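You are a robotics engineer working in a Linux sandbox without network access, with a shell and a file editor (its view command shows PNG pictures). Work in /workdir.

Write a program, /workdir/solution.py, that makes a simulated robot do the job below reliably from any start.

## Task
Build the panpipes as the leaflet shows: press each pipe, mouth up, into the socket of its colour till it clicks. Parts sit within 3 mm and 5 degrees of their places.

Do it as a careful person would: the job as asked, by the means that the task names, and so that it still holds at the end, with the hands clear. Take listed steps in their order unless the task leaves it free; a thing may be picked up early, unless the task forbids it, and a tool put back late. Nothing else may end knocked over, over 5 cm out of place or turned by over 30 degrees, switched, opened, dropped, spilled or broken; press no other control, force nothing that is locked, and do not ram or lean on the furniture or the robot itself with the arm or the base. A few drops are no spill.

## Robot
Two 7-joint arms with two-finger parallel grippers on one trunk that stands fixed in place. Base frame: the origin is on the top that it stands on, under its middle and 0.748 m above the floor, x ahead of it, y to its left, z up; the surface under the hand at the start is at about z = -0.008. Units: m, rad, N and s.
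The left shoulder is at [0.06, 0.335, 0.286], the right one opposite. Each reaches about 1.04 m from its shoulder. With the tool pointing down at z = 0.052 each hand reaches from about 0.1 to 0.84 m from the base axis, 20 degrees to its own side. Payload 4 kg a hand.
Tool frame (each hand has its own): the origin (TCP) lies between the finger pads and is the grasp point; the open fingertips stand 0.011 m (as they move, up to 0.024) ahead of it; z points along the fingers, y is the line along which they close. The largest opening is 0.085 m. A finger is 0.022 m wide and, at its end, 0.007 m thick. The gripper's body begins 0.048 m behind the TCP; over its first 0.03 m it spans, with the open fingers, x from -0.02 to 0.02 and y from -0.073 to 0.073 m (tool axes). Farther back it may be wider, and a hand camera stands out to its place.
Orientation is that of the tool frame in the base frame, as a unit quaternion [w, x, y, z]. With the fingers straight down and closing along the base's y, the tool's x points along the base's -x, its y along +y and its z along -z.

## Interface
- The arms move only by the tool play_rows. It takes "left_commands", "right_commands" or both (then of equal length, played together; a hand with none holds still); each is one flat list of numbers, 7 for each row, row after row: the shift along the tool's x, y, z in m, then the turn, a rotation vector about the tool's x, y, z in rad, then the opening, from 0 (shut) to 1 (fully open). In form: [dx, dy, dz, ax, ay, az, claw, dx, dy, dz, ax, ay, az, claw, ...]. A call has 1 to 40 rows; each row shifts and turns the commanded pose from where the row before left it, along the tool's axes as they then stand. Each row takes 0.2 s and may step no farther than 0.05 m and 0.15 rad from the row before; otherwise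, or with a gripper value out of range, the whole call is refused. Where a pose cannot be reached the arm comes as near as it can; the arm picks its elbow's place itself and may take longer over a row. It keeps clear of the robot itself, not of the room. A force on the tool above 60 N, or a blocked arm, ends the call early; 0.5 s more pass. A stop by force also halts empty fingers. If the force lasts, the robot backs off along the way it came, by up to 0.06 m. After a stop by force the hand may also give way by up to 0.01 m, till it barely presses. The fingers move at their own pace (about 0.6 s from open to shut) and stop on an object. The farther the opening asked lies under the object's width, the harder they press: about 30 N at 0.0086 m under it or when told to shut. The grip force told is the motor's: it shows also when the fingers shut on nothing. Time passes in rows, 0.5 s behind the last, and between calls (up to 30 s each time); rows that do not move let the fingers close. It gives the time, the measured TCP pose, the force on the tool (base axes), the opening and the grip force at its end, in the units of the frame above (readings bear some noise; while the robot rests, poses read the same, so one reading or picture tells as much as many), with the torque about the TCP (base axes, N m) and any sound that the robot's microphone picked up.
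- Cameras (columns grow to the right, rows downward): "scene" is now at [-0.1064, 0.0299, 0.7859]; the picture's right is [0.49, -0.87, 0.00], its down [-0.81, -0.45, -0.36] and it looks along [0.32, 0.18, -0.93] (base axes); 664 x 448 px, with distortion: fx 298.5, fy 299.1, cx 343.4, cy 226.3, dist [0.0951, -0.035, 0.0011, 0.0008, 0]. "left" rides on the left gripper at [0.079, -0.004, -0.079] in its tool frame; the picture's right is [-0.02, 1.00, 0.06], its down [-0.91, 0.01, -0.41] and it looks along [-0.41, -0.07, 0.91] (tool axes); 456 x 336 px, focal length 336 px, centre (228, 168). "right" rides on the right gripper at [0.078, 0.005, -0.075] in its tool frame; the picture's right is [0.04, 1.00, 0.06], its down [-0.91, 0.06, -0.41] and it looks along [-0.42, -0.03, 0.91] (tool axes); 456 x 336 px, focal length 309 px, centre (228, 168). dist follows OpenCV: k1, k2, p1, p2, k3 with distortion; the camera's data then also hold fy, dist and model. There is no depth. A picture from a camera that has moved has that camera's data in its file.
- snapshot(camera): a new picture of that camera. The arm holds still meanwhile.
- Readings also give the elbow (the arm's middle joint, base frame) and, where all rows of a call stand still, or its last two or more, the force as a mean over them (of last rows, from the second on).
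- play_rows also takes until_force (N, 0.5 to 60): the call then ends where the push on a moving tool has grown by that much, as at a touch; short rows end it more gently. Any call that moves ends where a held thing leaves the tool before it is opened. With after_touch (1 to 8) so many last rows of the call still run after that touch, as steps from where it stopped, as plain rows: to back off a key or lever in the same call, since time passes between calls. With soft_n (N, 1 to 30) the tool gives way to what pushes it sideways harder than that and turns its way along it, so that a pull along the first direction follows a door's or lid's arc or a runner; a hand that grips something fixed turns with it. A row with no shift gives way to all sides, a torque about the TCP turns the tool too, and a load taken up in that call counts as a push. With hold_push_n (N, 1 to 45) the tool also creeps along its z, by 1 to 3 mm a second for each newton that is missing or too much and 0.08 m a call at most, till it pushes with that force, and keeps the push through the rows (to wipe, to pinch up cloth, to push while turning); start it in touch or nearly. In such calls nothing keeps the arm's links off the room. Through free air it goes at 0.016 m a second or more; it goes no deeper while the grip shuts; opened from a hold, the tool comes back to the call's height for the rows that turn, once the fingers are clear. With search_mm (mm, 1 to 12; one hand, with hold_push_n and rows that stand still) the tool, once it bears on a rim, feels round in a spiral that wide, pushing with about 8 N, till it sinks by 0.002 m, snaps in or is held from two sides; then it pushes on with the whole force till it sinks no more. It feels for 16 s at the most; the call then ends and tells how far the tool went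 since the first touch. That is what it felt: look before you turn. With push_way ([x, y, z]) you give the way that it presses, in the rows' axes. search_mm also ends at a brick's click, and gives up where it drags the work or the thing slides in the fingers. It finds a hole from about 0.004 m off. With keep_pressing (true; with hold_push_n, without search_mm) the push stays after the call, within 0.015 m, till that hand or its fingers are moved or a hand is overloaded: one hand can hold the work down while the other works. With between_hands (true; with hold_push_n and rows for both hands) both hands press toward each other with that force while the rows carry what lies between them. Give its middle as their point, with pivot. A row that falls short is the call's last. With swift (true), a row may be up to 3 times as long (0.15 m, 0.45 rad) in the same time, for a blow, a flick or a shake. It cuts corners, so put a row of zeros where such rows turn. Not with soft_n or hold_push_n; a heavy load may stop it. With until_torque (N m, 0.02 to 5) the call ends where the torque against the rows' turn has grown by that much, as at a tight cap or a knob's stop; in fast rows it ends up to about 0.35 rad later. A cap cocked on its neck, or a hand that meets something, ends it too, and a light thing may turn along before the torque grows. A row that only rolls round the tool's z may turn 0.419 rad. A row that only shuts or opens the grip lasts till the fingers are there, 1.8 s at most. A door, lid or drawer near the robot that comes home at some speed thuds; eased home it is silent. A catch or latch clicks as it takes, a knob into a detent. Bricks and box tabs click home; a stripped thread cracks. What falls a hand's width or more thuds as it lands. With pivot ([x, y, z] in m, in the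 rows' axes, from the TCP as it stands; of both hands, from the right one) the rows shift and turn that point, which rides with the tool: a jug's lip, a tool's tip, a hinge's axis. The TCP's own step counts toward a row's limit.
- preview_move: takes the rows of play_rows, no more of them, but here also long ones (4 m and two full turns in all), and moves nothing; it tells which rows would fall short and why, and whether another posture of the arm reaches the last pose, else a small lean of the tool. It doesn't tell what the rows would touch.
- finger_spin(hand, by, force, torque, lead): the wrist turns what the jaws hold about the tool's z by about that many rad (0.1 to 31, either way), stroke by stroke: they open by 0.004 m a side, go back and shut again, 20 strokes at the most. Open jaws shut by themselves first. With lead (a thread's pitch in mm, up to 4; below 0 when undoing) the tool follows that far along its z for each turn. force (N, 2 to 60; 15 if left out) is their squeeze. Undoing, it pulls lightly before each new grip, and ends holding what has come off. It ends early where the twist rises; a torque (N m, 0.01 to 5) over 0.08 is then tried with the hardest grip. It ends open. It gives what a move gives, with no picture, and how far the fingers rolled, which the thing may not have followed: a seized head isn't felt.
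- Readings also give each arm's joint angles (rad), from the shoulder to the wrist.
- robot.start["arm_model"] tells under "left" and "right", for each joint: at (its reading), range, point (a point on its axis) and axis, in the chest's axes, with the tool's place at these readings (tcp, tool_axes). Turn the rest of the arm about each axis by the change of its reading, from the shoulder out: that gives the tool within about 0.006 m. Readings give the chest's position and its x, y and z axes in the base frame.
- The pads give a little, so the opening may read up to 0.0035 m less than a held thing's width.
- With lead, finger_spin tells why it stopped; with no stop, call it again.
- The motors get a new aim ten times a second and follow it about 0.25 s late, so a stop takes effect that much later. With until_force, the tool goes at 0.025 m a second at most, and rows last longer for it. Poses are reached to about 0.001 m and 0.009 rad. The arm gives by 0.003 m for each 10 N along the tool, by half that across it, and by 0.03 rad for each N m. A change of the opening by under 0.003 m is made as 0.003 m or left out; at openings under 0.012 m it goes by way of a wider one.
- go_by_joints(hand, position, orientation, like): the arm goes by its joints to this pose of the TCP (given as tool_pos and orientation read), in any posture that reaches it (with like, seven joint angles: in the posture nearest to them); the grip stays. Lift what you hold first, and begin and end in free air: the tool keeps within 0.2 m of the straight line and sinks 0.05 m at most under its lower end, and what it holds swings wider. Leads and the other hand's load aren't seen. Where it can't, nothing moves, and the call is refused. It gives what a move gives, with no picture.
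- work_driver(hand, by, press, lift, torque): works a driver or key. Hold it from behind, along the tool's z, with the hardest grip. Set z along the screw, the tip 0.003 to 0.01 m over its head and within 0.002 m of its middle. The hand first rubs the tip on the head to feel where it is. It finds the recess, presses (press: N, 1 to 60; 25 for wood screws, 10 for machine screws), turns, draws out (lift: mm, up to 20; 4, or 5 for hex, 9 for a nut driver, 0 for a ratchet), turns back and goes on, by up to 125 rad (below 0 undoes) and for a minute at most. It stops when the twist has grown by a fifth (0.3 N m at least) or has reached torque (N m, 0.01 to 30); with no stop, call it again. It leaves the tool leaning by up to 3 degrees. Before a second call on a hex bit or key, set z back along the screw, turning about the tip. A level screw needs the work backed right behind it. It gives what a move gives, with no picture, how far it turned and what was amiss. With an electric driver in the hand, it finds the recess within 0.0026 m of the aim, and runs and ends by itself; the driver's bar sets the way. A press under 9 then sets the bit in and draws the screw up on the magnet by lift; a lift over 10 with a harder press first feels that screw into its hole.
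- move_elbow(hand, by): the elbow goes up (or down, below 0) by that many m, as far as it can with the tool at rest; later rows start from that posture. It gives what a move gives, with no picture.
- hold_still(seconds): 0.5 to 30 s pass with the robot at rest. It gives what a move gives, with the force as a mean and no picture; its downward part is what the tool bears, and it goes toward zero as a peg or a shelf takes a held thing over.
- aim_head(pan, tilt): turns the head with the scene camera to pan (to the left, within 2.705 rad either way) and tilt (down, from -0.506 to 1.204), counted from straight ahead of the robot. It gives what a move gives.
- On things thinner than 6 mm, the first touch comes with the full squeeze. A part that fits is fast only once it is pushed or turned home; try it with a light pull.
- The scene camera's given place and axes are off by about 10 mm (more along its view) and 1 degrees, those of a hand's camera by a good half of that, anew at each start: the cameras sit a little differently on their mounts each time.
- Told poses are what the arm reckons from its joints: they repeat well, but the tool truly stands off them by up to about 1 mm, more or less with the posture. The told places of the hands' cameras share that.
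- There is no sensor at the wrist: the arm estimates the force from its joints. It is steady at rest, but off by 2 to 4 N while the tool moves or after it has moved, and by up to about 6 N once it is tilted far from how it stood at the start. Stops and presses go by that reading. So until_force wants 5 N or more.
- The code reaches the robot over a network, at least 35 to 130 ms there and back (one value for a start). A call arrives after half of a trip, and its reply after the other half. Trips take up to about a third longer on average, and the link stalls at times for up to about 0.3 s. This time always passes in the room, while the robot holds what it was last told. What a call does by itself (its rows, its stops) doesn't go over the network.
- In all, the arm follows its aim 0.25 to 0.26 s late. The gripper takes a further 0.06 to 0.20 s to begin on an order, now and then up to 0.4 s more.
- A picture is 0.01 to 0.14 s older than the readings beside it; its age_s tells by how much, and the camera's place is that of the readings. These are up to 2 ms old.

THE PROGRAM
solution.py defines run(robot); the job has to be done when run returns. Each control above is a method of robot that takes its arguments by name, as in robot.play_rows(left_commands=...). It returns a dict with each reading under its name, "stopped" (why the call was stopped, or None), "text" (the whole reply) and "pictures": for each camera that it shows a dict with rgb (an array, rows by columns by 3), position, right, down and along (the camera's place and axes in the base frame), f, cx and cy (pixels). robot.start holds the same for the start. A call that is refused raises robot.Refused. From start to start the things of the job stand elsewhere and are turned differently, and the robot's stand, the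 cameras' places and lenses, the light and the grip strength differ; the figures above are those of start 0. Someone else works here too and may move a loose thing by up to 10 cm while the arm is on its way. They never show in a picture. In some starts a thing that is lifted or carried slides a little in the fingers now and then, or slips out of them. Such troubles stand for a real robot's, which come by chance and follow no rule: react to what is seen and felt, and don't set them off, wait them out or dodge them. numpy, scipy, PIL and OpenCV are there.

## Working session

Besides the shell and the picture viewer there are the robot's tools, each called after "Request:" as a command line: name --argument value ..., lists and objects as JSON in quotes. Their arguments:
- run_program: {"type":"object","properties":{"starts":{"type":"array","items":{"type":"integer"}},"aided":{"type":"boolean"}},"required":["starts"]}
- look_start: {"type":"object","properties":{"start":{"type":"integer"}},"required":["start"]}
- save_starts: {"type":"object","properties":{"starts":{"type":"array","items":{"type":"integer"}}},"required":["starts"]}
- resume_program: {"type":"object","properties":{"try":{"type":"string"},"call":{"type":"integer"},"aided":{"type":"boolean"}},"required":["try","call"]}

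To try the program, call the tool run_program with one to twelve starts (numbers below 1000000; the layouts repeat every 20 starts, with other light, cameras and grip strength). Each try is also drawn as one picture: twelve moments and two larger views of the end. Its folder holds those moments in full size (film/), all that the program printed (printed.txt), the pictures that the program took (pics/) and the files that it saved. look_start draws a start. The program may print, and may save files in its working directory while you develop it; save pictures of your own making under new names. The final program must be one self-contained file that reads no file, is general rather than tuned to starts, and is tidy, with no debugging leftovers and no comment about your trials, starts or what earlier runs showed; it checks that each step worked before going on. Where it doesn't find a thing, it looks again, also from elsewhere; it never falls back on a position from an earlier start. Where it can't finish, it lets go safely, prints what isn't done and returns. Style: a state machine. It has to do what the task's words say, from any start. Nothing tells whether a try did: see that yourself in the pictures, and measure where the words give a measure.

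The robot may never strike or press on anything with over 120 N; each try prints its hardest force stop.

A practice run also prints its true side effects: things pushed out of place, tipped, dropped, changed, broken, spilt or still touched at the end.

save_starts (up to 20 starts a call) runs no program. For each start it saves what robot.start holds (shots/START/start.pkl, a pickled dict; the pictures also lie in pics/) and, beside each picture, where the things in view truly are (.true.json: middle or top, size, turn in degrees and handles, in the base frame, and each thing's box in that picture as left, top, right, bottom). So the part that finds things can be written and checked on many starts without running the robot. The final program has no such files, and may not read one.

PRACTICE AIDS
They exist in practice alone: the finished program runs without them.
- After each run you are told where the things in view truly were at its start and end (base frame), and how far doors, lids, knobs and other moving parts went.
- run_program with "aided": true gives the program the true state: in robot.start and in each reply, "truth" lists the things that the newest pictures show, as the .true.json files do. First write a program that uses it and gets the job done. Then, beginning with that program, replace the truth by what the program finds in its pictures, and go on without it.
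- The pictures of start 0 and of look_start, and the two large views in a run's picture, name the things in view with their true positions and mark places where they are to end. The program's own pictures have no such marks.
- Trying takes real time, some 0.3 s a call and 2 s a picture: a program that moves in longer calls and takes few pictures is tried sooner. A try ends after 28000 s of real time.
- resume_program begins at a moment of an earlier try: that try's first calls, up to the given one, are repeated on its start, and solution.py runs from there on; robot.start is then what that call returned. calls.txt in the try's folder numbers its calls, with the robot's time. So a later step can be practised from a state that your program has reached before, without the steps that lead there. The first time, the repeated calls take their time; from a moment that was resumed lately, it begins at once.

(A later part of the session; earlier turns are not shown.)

View /tmp/m.png

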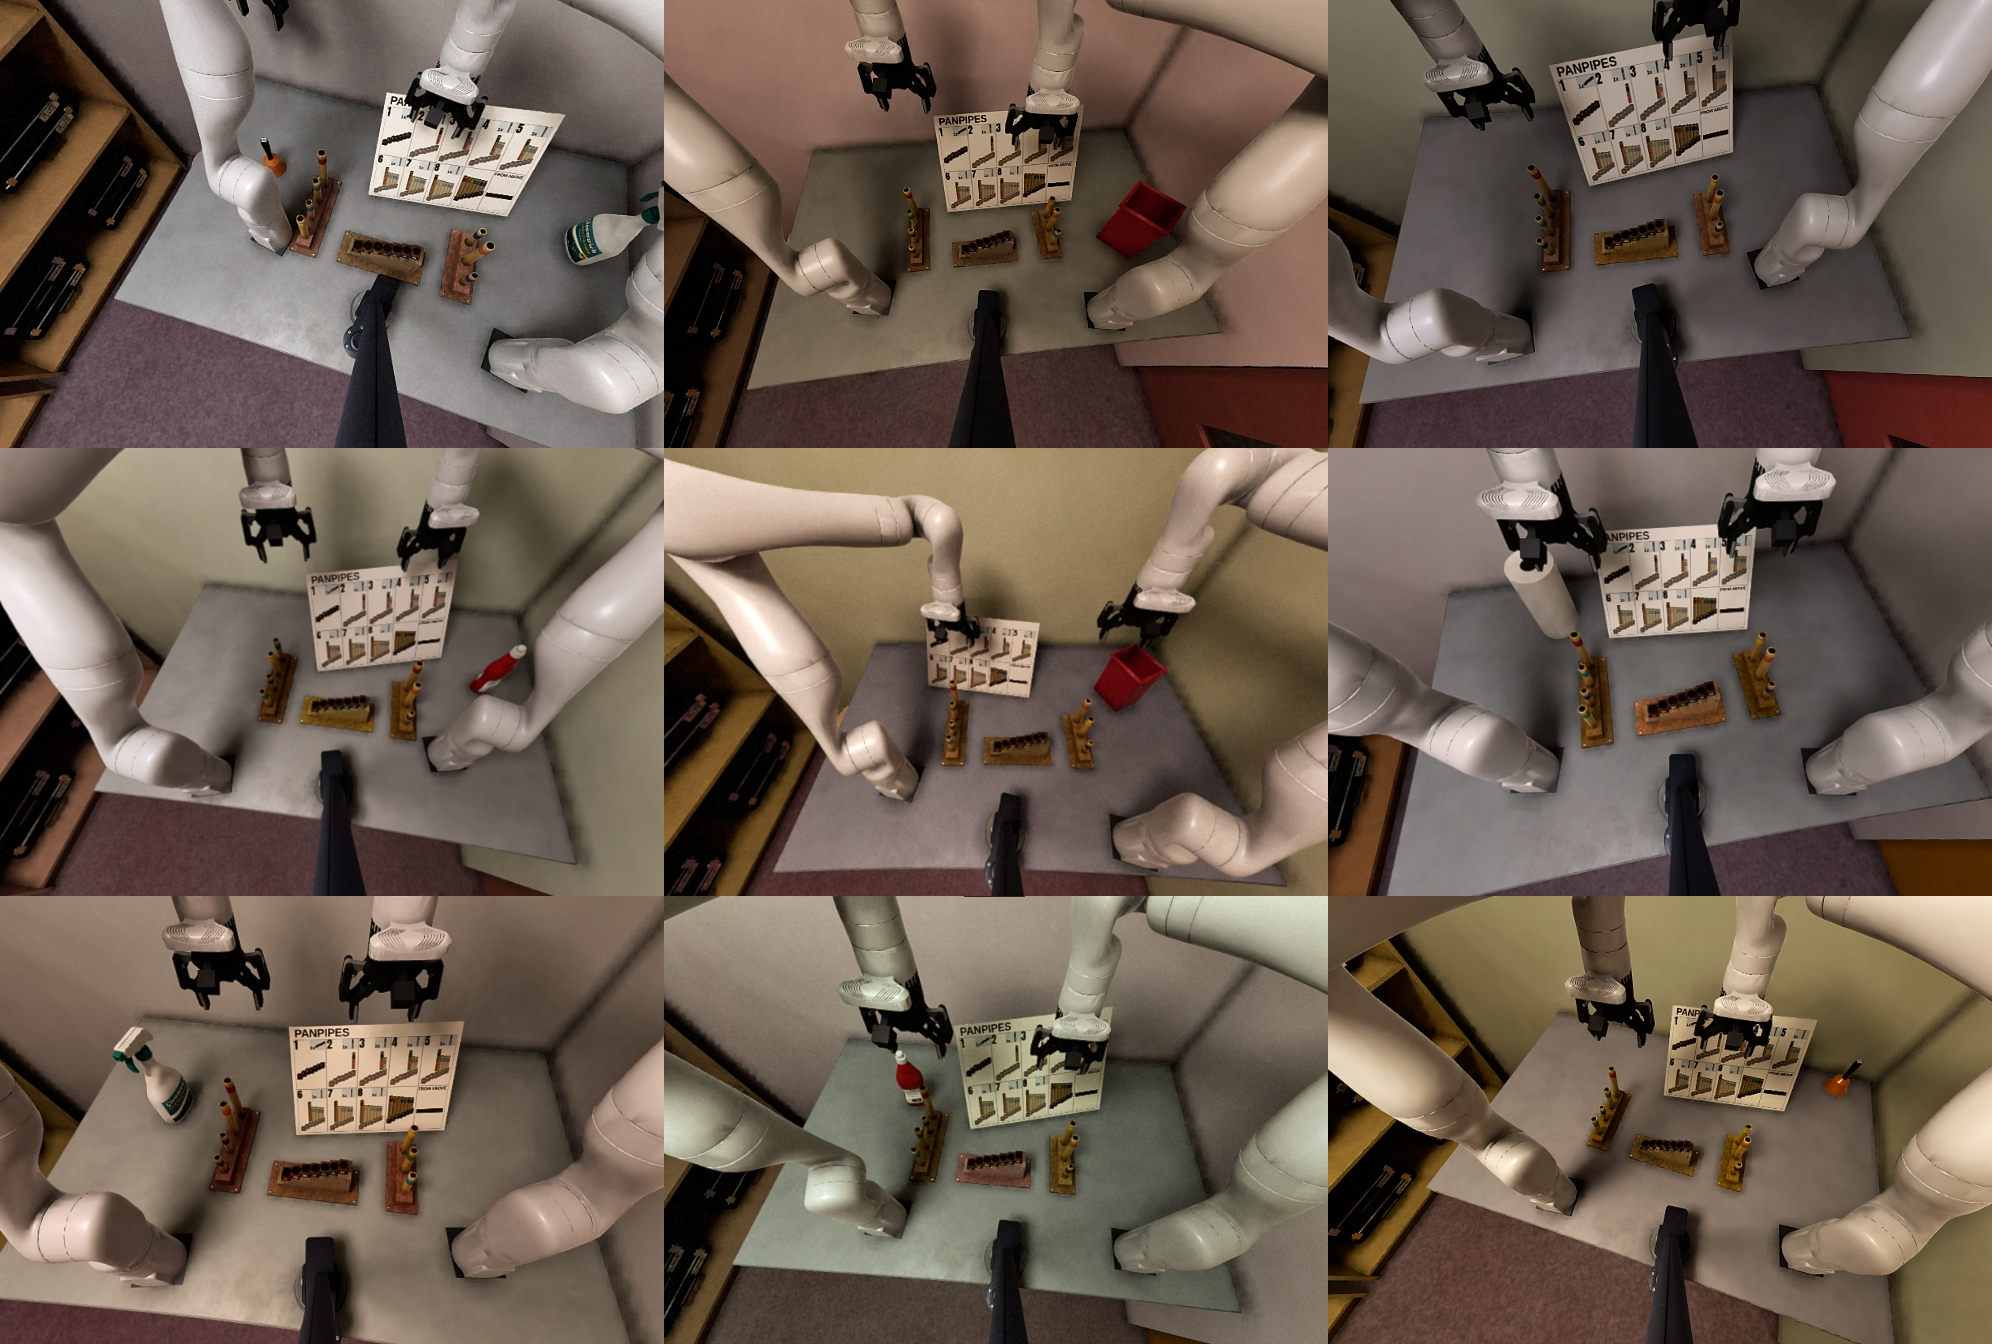

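```bash
cd /workdir; cat > solution.py <<'E'
import numpy as np, pickle
from scipy.spatial.transform import Rotation as Rot

def quat(q): return Rot.from_quat([q[1],q[2],q[3],q[0]])
DOWN=quat([0,0,1,0])
def down(yaw,tilt=0): return Rot.from_euler('z',yaw)*DOWN*Rot.from_euler('y',tilt)
class A:
    def __init__(s,robot):
        s.r=robot; s.last=robot.start; s.claw={'left':1.,'right':1.}; s.log=[]
    def pose(s,h): return np.array(s.last[h+'_tool_pos']),quat(s.last[h+'_orientation'])
    def move(s,h,p,R,step=0.04,**k):
        p0,R0=s.pose(h); p=np.array(p)
        rv=(R0.inv()*R).as_rotvec()
        n=int(max(1,np.ceil(np.linalg.norm(p-p0)/step),np.ceil(np.linalg.norm(rv)/0.13)))
        rows=[]
        for i in range(n):
            Ri=R0*Rot.from_rotvec(rv*i/n)
            rows+=list(Ri.inv().apply((p-p0)/n))+list(rv/n)+[s.claw[h]]
        s.last=s.r.play_rows(**{h+'_commands':[float(x) for x in rows]},**k)
        p1,R1=s.pose(h)
        print(h,'move',p.round(3),'err',((p1-p)*1e3).round(1),np.degrees((R1*R.inv()).as_rotvec()).round(2),s.last['stopped'],s.last[h+'_joint angles'],s.last[h+'_force'],list(s.last.get('pictures',{})))
    def snap(s,h):
        r=s.r.snapshot(camera=h)
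        s.log.append((h,r,s.last))
        return r
def run(robot):
    a=A(robot)
    T={t['name']:t for t in robot.start['truth']} if isinstance(robot.start['truth'],list) else None
    print(robot.start['truth'])
    sh=np.array(T['panpipe shoe']['centre']); lf=np.array(T['leaflet']['centre'])
    a.move('left',[0.3,0.42,0.38],down(0))
    print(a.last['text'])
    a.move('right',[lf[0]-0.12,lf[1],0.33],down(0,0))
    r=a.snap('right'); print(r['text']); print(r.keys())
    a.move('right',[lf[0]-0.09,lf[1]+0.09,0.24],down(0,-0.3)); a.snap('right')
    a.move('right',[lf[0]-0.09,lf[1]-0.11,0.24],down(0,-0.3)); a.snap('right')
    a.move('right',[sh[0],sh[1],0.26],down(0)); a.snap('right')
    a.move('right',[sh[0]+0.04,sh[1],0.18],down(0)); a.snap('right')
    a.move('right',[sh[0],sh[1],0.24],down(np.pi/2)); a.snap('right')
    a.move('right',[sh[0],sh[1],0.24],down(0))
    a.move('right',[sh[0],sh[1],0.24],down(-np.pi/2)); a.snap('right')
    a.move('right',[sh[0],sh[1],0.17],down(-np.pi/2)); a.snap('right')
    a.snap('scene')
    p=np.array(T['orange banded pipe']['centre'])
    a.move('right',[sh[0],sh[1],0.26],down(-np.pi/2))
    a.move('right',[p[0],p[1],0.26],down(-np.pi/2)); a.snap('right')
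    a.move('right',[p[0],p[1]+0.06,0.20],down(-np.pi/2,-0.4)); a.snap('right')
    a.move('right',[p[0],p[1],0.26],down(0)); a.snap('right')
    p=np.array(T['green banded pipe']['centre'])
    a.move('left',[p[0],p[1],0.26],down(0)); a.snap('left')
    a.move('left',[p[0],p[1],0.26],down(np.pi/2)); a.snap('left')
    a.move('left',[p[0],p[1]-0.06,0.22],down(np.pi/2,-0.4)); a.snap('left')
    pickle.dump(a.log,open('log.pkl','wb'))
E
```

```text
(no output)
```

Request:
run_program --starts '[1]' --aided true

```text
start 1: the program ran to its end; ended at 38 s after 32 calls; force stops 0; side effects: none; picture: runs/004_start1/film.png
truly, at the start (base frame, m): red banded pipe middle [0.329, 0.25, 0.091], turned -81.0 degrees; orange banded pipe middle [0.3, -0.181, 0.082], turned -81.0 degrees; yellow banded pipe middle [0.348, -0.173, 0.075], turned -81.0 degrees; green banded pipe middle [0.281, 0.242, 0.072], turned -81.0 degrees; teal banded pipe middle [0.252, -0.188, 0.065], turned -81.0 degrees; blue banded pipe middle [0.233, 0.234, 0.06], turned -81.0 degrees; purple banded pipe middle [0.185, 0.226, 0.055], turned -81.0 degrees; leaflet middle [0.498, -0.041, 0.136], turned -80.0 degrees; panpipe shoe middle [0.223, 0.02, 0.065], turned -81.0 degrees; handbell middle [0.456, 0.357, 0.065], turned 17.0 degrees
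truly, at the end (base frame, m): red banded pipe middle [0.329, 0.25, 0.091], turned -81.0 degrees; orange banded pipe middle [0.3, -0.181, 0.082], turned -81.0 degrees; yellow banded pipe middle [0.348, -0.173, 0.075], turned -81.0 degrees; green banded pipe middle [0.281, 0.242, 0.072], turned -81.0 degrees; teal banded pipe middle [0.252, -0.188, 0.065], turned -81.0 degrees; blue banded pipe middle [0.233, 0.234, 0.06], turned -81.0 degrees; purple banded pipe middle [0.185, 0.226, 0.055], turned -81.0 degrees; panpipe shoe middle [0.223, 0.02, 0.065], turned -81.0 degrees; leaflet middle [0.498, -0.041, 0.136], turned -80.0 degrees; handbell middle [0.456, 0.357, 0.065], turned 17.0 degrees
.0, 0.0], [0.0, 1.0, 0.0], [0.0, 0.0, 1.0]]
head pan, tilt: [0.072, 1.073]
right move [ 0.378 -0.041  0.33 ] err [ 0.1  0.3 -0.2] [-0.23  0.11  0.  ] None [0.49, 0.312, -0.346, 1.429, 0.106, 1.421, 2.304] [-0.2, -0.2, 0.6] []
taken
dict_keys(['stopped', 'text', 'taken', 'truth', 'pictures'])
right move [0.408 0.049 0.24 ] err [-0.2  0.5  0.3] [ 0.1  -0.06  0.13] None [0.777, 0.443, -0.29, 1.58, 0.452, 1.019, 1.895] [-0.4, 0.1, 0.4] []
right move [ 0.408 -0.151  0.24 ] err [ 0.1 -0.4  0.5] [ 0.32 -0.3   0.16] None [0.353, 0.119, -0.276, 2.021, 0.293, 0.771, 2.335] [-0.3, 1.3, 0.2] []
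right move [0.223 0.02  0.26 ] err [ 0.5  0.9 -0.8] [-0.11  0.11 -0.34] None [0.773, 0.274, -0.456, 1.731, 0.129, 1.168, 1.871] [0.3, -0.6, 1.4] []
right move [0.263 0.02  0.18 ] err [ 0.8  0.  -0.3] [-0.23  0.34  0.23] None [0.73, 0.415, -0.422, 1.822, 0.202, 0.951, 1.906] [-0.5, 0.0, 0.5] []
right move [0.223 0.02  0.24 ] err [-0.3  0.1  0.2] [ 0.24 -0.41 -0.16] None [0.326, 0.504, -1.187, 1.77, 0.506, 1.208, 3.056] [1.1, 0.0, -0.2] []
right move [0.223 0.02  0.24 ] err [-0.8 -0.2  0. ] [-0.34  0.11 -0.23] None [0.548, 0.36, -0.785, 1.765, 0.278, 1.14, 1.719] [0.4, 0.1, 0.2] []
right move [0.223 0.02  0.24 ] err [0.7 0.2 0. ] [ 0.   -0.16 -0.  ] None [0.78, 0.291, -0.45, 1.777, 0.141, 1.105, 0.293] [0.2, 1.4, 0.0] []
right move [0.223 0.02  0.17 ] err [-1.1 -0.1  0.3] [0.16 0.16 0.16] None [0.805, 0.387, -0.431, 1.906, 0.197, 0.888, 0.239] [1.0, 1.9, 0.3] []
right move [0.223 0.02  0.26 ] err [ 0.1  0.6 -0.1] [ 0.08 -0.08  0.16] None [0.766, 0.269, -0.464, 1.735, 0.131, 1.164, 0.305] [0.8, 0.4, -0.3] []
right move [ 0.3   -0.181  0.26 ] err [-0.1 -0.7 -0.7] [ 0.24  0.08 -0.32] None [0.304, 0.005, -0.243, 2.019, -0.002, 1.119, 1.021] [0.7, 2.1, 0.9] []
right move [ 0.3   -0.121  0.2  ] err [ 0.6 -0.4  0.3] [-0.18 -0.19  0.29] None [0.721, 0.407, -0.298, 1.831, 0.342, 1.29, 0.401] [0.3, 0.9, 2.4] []
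right move [ 0.3   -0.181  0.26 ] err [-0.6  0.5 -1.1] [ 0.11  0.23 -0.34] None [0.169, 0.014, -0.382, 2.014, 0.002, 1.119, 2.583] [1.3, 0.1, 1.2] []
left move [0.281 0.242 0.26 ] err [-0.2 -0.1  0.7] [0.34 0.11 0.  ] None [-1.548, 0.19, -2.051, 2.096, 0.188, 1.145, 2.553] [-1.1, 2.1, 1.2] []
left move [0.281 0.242 0.26 ] err [ 1.   0.1 -0.3] [-0.49 -0.16  0.16] None [-1.861, 0.14, -2.265, 2.107, 0.112, 1.122, 1.11] [-1.6, 1.9, 0.0] []
left move [0.281 0.182 0.22 ] err [-0.8  0.  -1.9] [ 0.32  0.11 -0.14] None [-1.761, -0.298, -2.44, 1.974, 0.131, 1.199, 0.834] [-0.4, 1.1, -1.4] []
```

```bash
cd /workdir; ls -R runs/004_start1 | head -70; head -c 4500 runs/004_start1/printed.txt; cat runs/004_start1/calls.txt | cut -c1-200 | head -10
cat > mont.py <<'E'
import sys,cv2,numpy as np
# usage: mont.py out cols scale files...
out,cols,sc=sys.argv[1],int(sys.argv[2]),float(sys.argv[3])
ims=[cv2.imread(f) for f in sys.argv[4:]]
ims=[cv2.resize(i,None,fx=sc,fy=sc,interpolation=cv2.INTER_CUBIC) for i in ims]
h=max(i.shape[0] for i in ims);w=max(i.shape[1] for i in ims)
rows=-(-len(ims)//cols)
M=np.zeros((h*rows,w*cols,3),np.uint8)
for k,(i,f) in enumerate(zip(ims,sys.argv[4:])):
    cv2.putText(i,f.split('/')[-1],(5,15),0,0.5,(0,255,255),1)
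    M[k//cols*h:k//cols*h+i.shape[0],k%cols*w:k%cols*w+i.shape[1]]=i
cv2.imwrite(out,M)
E
python3 mont.py /tmp/m.png 2 2 $(ls runs/004_start1/pics/*_right.png | sed -n 2,5p)
python3 mont.py /tmp/m2.png 2 2 $(ls runs/004_start1/pics/*_right.png | sed -n 6,9p)
python3 mont.py /tmp/m3.png 2 2 $(ls runs/004_start1/pics/*_right.png | sed -n 10,12p) $(ls runs/004_start1/pics/*_left.png | tail -3)
```

```text
runs/004_start1:
calls.txt
film
film.png
log.pkl
pics
printed.txt
solution.py

runs/004_start1/film:
00_0s.png
01_5s.png
02_5s.png
03_11s.png
04_17s.png
05_17s.png
06_22s.png
07_22s.png
08_27s.png
09_33s.png
10_33s.png
11_38s.png

runs/004_start1/pics:
000_left.json
000_left.png
000_right.json
000_right.png
000_scene.json
000_scene.png
003_right.json
003_right.png
006_right.json
006_right.png
008_right.json
008_right.png
010_right.json
010_right.png
013_right.json
013_right.png
015_right.json
015_right.png
019_right.json
019_right.png
021_right.json
021_right.png
022_scene.json
022_scene.png
025_right.json
025_right.png
028_right.json
028_right.png
030_right.json
030_right.png
033_left.json
033_left.png
035_left.json
035_left.png
037_left.json
037_left.png
[{'name': 'red banded pipe', 'centre': [0.329, 0.25, 0.091], 'size': [0.019, 0.019, 0.163], 'yaw': -81.0, 'tilt': 0, 'foot_top_z': [0.009, 0.172]}, {'name': 'orange banded pipe', 'centre': [0.3, -0.181, 0.082], 'size': [0.018, 0.018, 0.146], 'yaw': -81.0, 'tilt': 0, 'foot_top_z': [0.009, 0.156]}, {'name': 'yellow banded pipe', 'centre': [0.348, -0.173, 0.075], 'size': [0.018, 0.018, 0.131], 'yaw': -81.0, 'tilt': 0, 'foot_top_z': [0.009, 0.141]}, {'name': 'green banded pipe', 'centre': [0.281, 0.242, 0.072], 'size': [0.017, 0.017, 0.124], 'yaw': -81.0, 'tilt': 0, 'foot_top_z': [0.009, 0.134]}, {'name': 'teal banded pipe',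 'centre': [0.252, -0.188, 0.065], 'size': [0.016, 0.016, 0.112], 'yaw': -81.0, 'tilt': 0, 'foot_top_z': [0.009, 0.121]}, {'name': 'blue banded pipe', 'centre': [0.233, 0.234, 0.06], 'size': [0.015, 0.015, 0.101], 'yaw': -81.0, 'tilt': 0, 'foot_top_z': [0.009, 0.11]}, {'name': 'purple banded pipe', 'centre': [0.185, 0.226, 0.055], 'size': [0.015, 0.015, 0.091], 'yaw': -81.0, 'tilt': 0, 'foot_top_z': [0.009, 0.1]}, {'name': 'leaflet', 'centre': [0.498, -0.041, 0.136], 'size': [0.437, 0.2, 0.276], 'yaw': -80.0, 'tilt': 0, 'foot_top_z': [-0.002, 0.274]}, {'name': 'panpipe shoe', 'centre': [0.223, 0.02, 0.065], 'size': [0.143, 0.025, 0.1], 'yaw': -81.0, 'tilt': 0, 'foot_top_z': [0.015, 0.115]}, {'name': 'handbell', 'centre': [0.456, 0.357, 0.065], 'size': [0.076, 0.066, 0.133], 'yaw': 17.0, 'tilt': 0, 'foot_top_z': [-0.002, 0.131]}]
left move [0.3  0.42 0.38] err [ 0.4 -0.5 -0.6] [0. 0. 0.] None [-1.74, 0.534, -2.086, 1.728, 0.463, 1.684, 2.786] [-1.5, -0.3, 0.2] []
time_s: 2.8
left_tool_pos: [0.3004, 0.4195, 0.3794]
left_orientation: [0.0, 0.0, 1.0, 0.0]
left_force: [-1.5, -0.3, 0.2]
left_ft_torque: [0.04, -0.22, -0.09]
left_grip_width: 0.0853
left_grasp_force: 0.1
left_joint angles: [-1.74, 0.534, -2.086, 1.728, 0.463, 1.684, 2.786]
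left_elbow: [0.01, 0.534, 0.6509]
right_tool_pos: [0.3652, -0.0901, 0.3401]
right_orientation: [0.0, 0.001, 1.0, 0.0]
right_force: [0.0, -0.1, 0.0]
right_ft_torque: [0.04, -0.01, 0.0]
right_grip_width: 0.0853
right_grasp_force: 0.1
right_joint angles: [0.405, 0.204, -0.323, 1.534, 0.065, 1.414, 2.41]
right_elbow: [0.1391, -0.303, 0.6982]
left joints allow a turn about the tool's z of: [0.873, -6.283]
chest position: [-0.0001, 0.0, 0.2857]
chest axes: [[1.0, 0.0, 0.0], [0.0, 1.0, 0.0], [0.0, 0.0, 1.0]]
head pan, tilt: [0.072, 1.073]
right move [ 0.378 -0.041  0.33 ] err [ 0.1  0.3 -0.2] [-0.23  0.11  0.  ] None [0.49, 0.312, -0.346, 1.429, 0.106, 1.421, 2.304] [-0.2, -0.2, 0.6] []
taken
dict_keys(['stopped', 'text', 'taken', 'truth', 'pictures'])
right move [0.408 0.049 0.24 ] err [-0.2  0.5  0.3] [ 0.1  -0.06  0.13] None [0.777, 0.443, -0.29, 1.58, 0.452, 1.019, 1.895] [-0.4, 0.1, 0.4] []
right move [ 0.408 -0.151  0.24 ] err [ 0.1 -0.4  0.5] [ 0.32 -0.3   0.16] None [0.353, 0.119, -0.276, 2.021, 0.293, 0.771, 2.335] [-0.3, 1.3, 0.2] []
right move [0.223 0.02  0.26 ] err [ 0.5  0.9 -0.8] [-0.11  0.11 -0.34] None [0.773, 0.274, -0.456, 1.731, 0.129, 1.168, 1.871] [0.3, -0.6, 1.4] []
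right move [0.263 0.02  0.18 ] err [ 0.8  0.  -0.3] [-0.23  0.34  0.23] None [0.73, 0.415, -0.422, 1.822, 0.202, 0.951, 1.906] [-0.5, 0.0, 0.5] []
right move [0.223 0.02  0.24 ] err [-0.3  0.1  0.2] [ 0.24 -0.41 -0.16] None [0.326, 0.504, -1.187, 1.77, 0.506, 1.208, 3.056] [1.1, 0.0, -0.2] []
right move [0.223 0.02  0.24 ] err [-0.8 -0.2  0. ] [-0.34  0.11 -0.23] None [0.548, 0.36, -0.785, 1.765, 0.278, 1.14, 1.719] [0.4, 0.1, 0.2] []
right move [0.223 0.02  0.24 ] err [0.7 0.2 0. ] [ 0.   -0.16 -0.  ] None [0.78, 0.291, -0.45, 1.777, 0.141, 1.105, 0.293] [0.2, 1.4, 0.0] []
right move [0.223 0.02  0.17 ] err [-1.1 -0.1  0.3] [0.16 0.16 0.16] None [0.805, 0.387, -0.431, 1.906, 0.197, 0.888, 0.239] [1.0, 1.9, 0.3] []
right move [0.223 0.02  0.26 ] err [ 0.1  0.6 -0.1] [ 0.08 -0.08  0.16] None [0.766, 0.269, -0.464, 1.735, 0.131, 1.164, 0.305] [0.8, 0.4, -0.3] []
right move [ 0.3   -0.181  0.26 ] err [-0.1 -0.7 -0.7] [ 0.24  0.08 -0.32] None [0.304, 0.005, -0.243, 2.019, -0.002, 1.119, 1.021] [0.7, 2.1, 0.9] []
right move [ 0.3   -0.121  0.2  ] err [ 0.6 -0.4  0.3] [-0.18 -0.19  0.29] None [0.721, 0.407, -0.298, 1.831, 0.342, 1.29, 0.401] [0.3, 0.9, 2.4] []
right move [ 0.3   -0.181  0.26 ] err [-0.6  0.5 -1.1] [ 0.11  0.23 -0.34] None [0.169, 0.014, -0.382, 2.014, 0.002, 1.119, 2.583] [1.3, 0.1, 1.2] []
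left move [0.281 0.242 0.26 ] err [-0.2 -0.1  0.7] [0.34 0.11 0.  ] None [-1.548, 0.19, -2.051, 21 2.8 s play_rows
2 3.8 s play_rows
3 3.8 s snapshot
4 5.4 s play_rows
5 5.5 s snapshot
6 7.3 s play_rows
7 7.4 s snapshot
8 9.5 s play_rows
9 9.6 s snapshot
10 10.8 s play_rows
```

View /tmp/m.png

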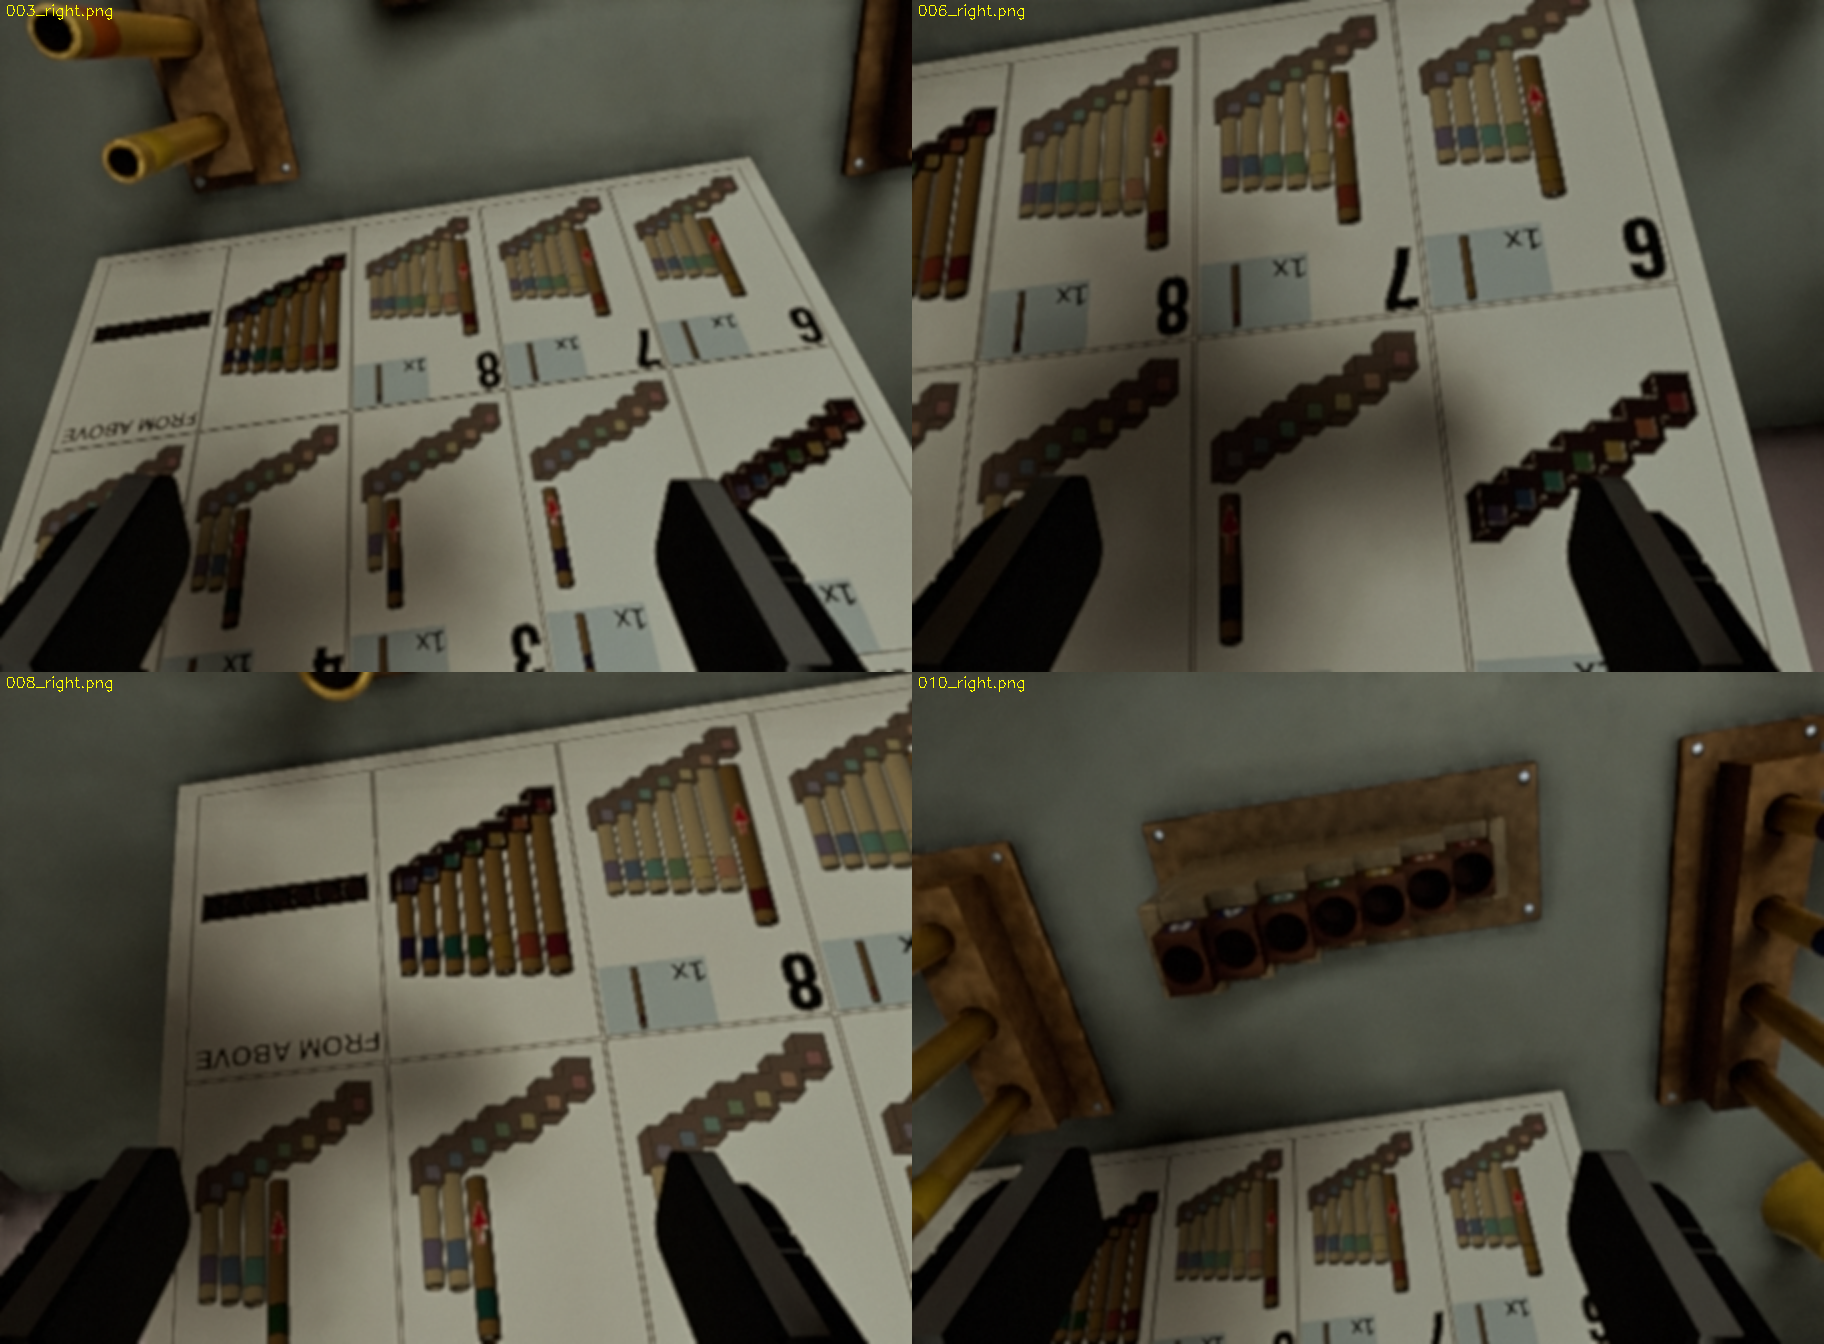

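View /tmp/m2.png

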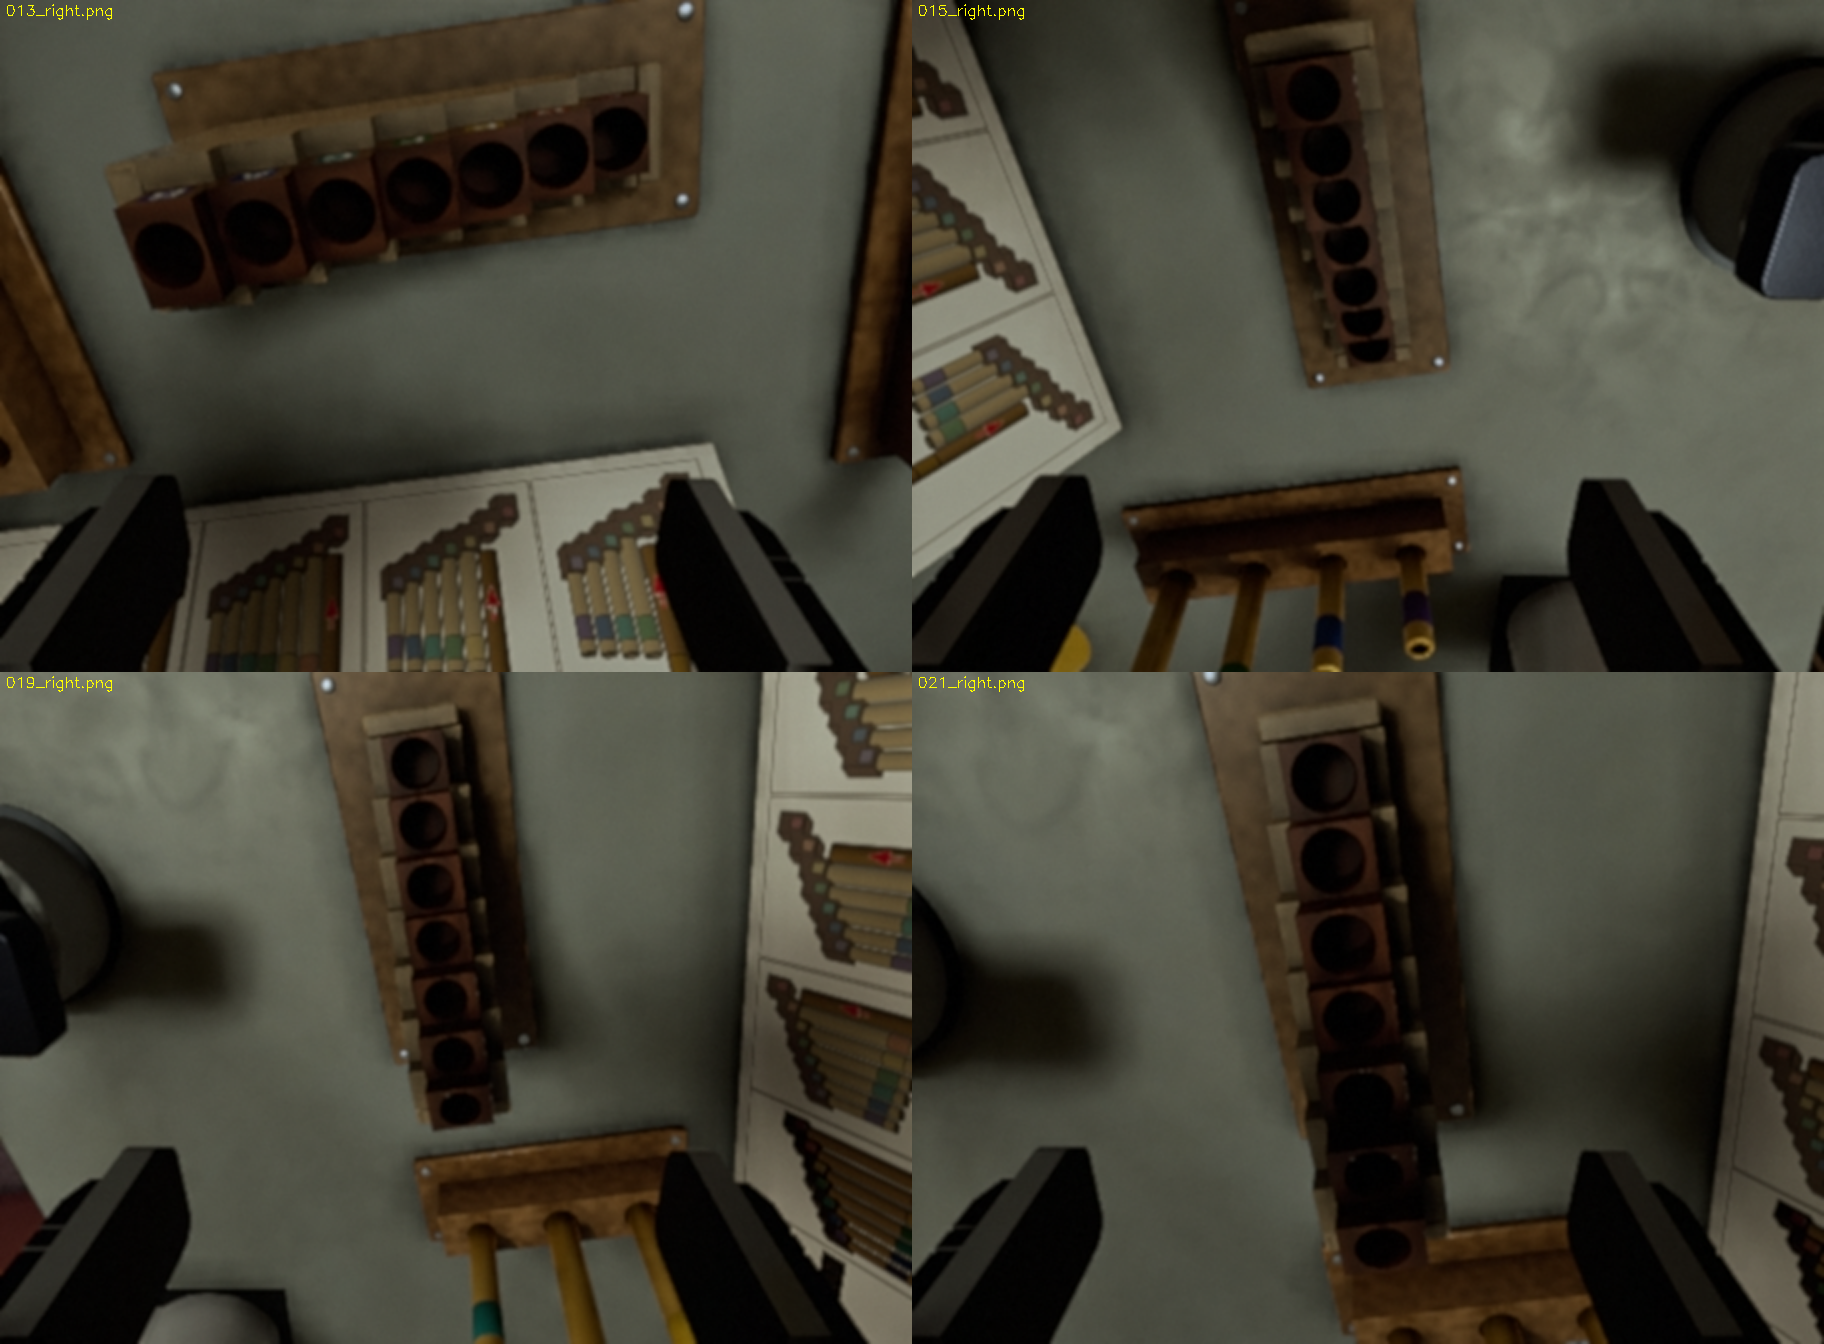

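View /tmp/m3.png

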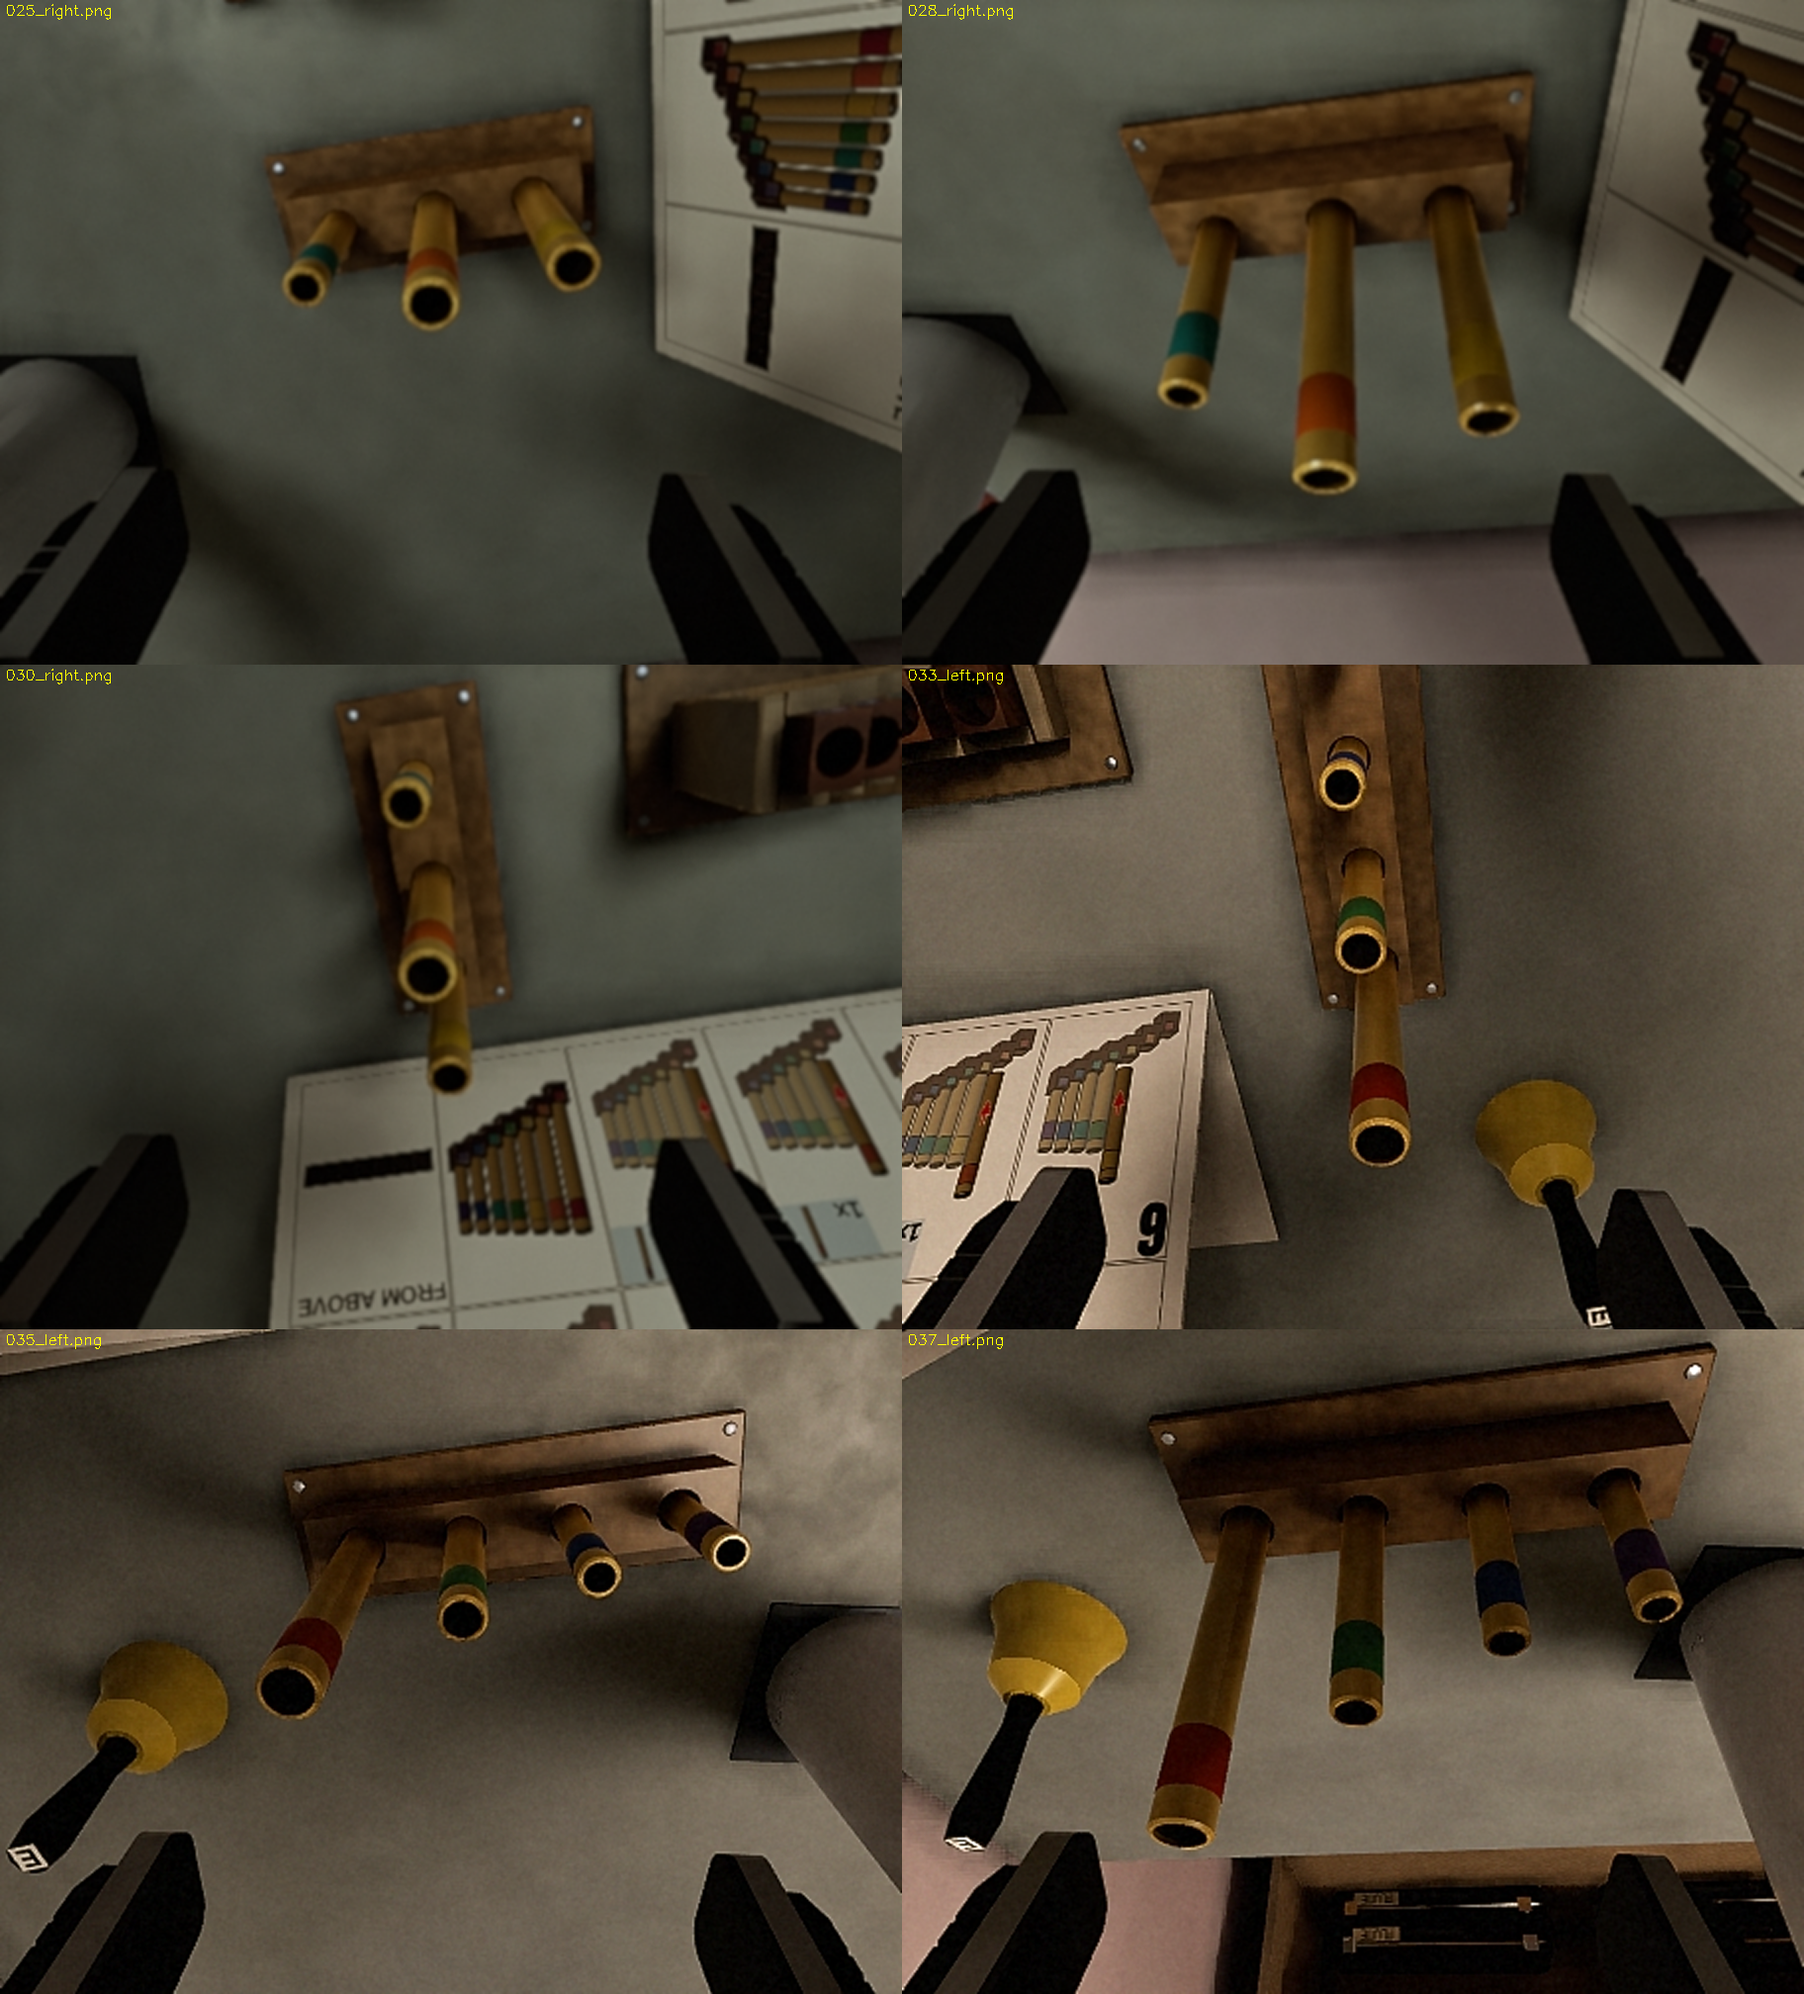

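Request:
save_starts --starts '[20,21,22,23,24,25,26,27,28,29,30,31,32,33,40,52,53,60,72,73]'

```text
shots/20: start.pkl, pics/000_scene.true.json, pics/000_right.true.json, pics/000_left.true.json
shots/21: start.pkl, pics/000_scene.true.json, pics/000_right.true.json, pics/000_left.true.json
shots/22: start.pkl, pics/000_scene.true.json, pics/000_right.true.json, pics/000_left.true.json
shots/23: start.pkl, pics/000_scene.true.json, pics/000_right.true.json, pics/000_left.true.json
shots/24: start.pkl, pics/000_scene.true.json, pics/000_right.true.json, pics/000_left.true.json
shots/25: start.pkl, pics/000_scene.true.json, pics/000_right.true.json, pics/000_left.true.json
shots/26: start.pkl, pics/000_scene.true.json, pics/000_right.true.json, pics/000_left.true.json
shots/27: start.pkl, pics/000_scene.true.json, pics/000_right.true.json, pics/000_left.true.json
shots/28: start.pkl, pics/000_scene.true.json, pics/000_right.true.json, pics/000_left.true.json
shots/29: start.pkl, pics/000_scene.true.json, pics/000_right.true.json, pics/000_left.true.json
shots/30: start.pkl, pics/000_scene.true.json, pics/000_right.true.json, pics/000_left.true.json
shots/31: start.pkl, pics/000_scene.true.json, pics/000_right.true.json, pics/000_left.true.json
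shots/32: start.pkl, pics/000_scene.true.json, pics/000_right.true.json, pics/000_left.true.json
shots/33: start.pkl, pics/000_scene.true.json, pics/000_right.true.json, pics/000_left.true.json
shots/40: start.pkl, pics/000_scene.true.json, pics/000_right.true.json, pics/000_left.true.json
shots/52: start.pkl, pics/000_scene.true.json, pics/000_right.true.json, pics/000_left.true.json
shots/53: start.pkl, pics/000_scene.true.json, pics/000_right.true.json, pics/000_left.true.json
shots/60: start.pkl, pics/000_scene.true.json, pics/000_right.true.json, pics/000_left.true.json
shots/72: start.pkl, pics/000_scene.true.json, pics/000_right.true.json, pics/000_left.true.json
shots/73: start.pkl, pics/000_scene.true.json, pics/000_right.true.json, pics/000_left.true.json
```

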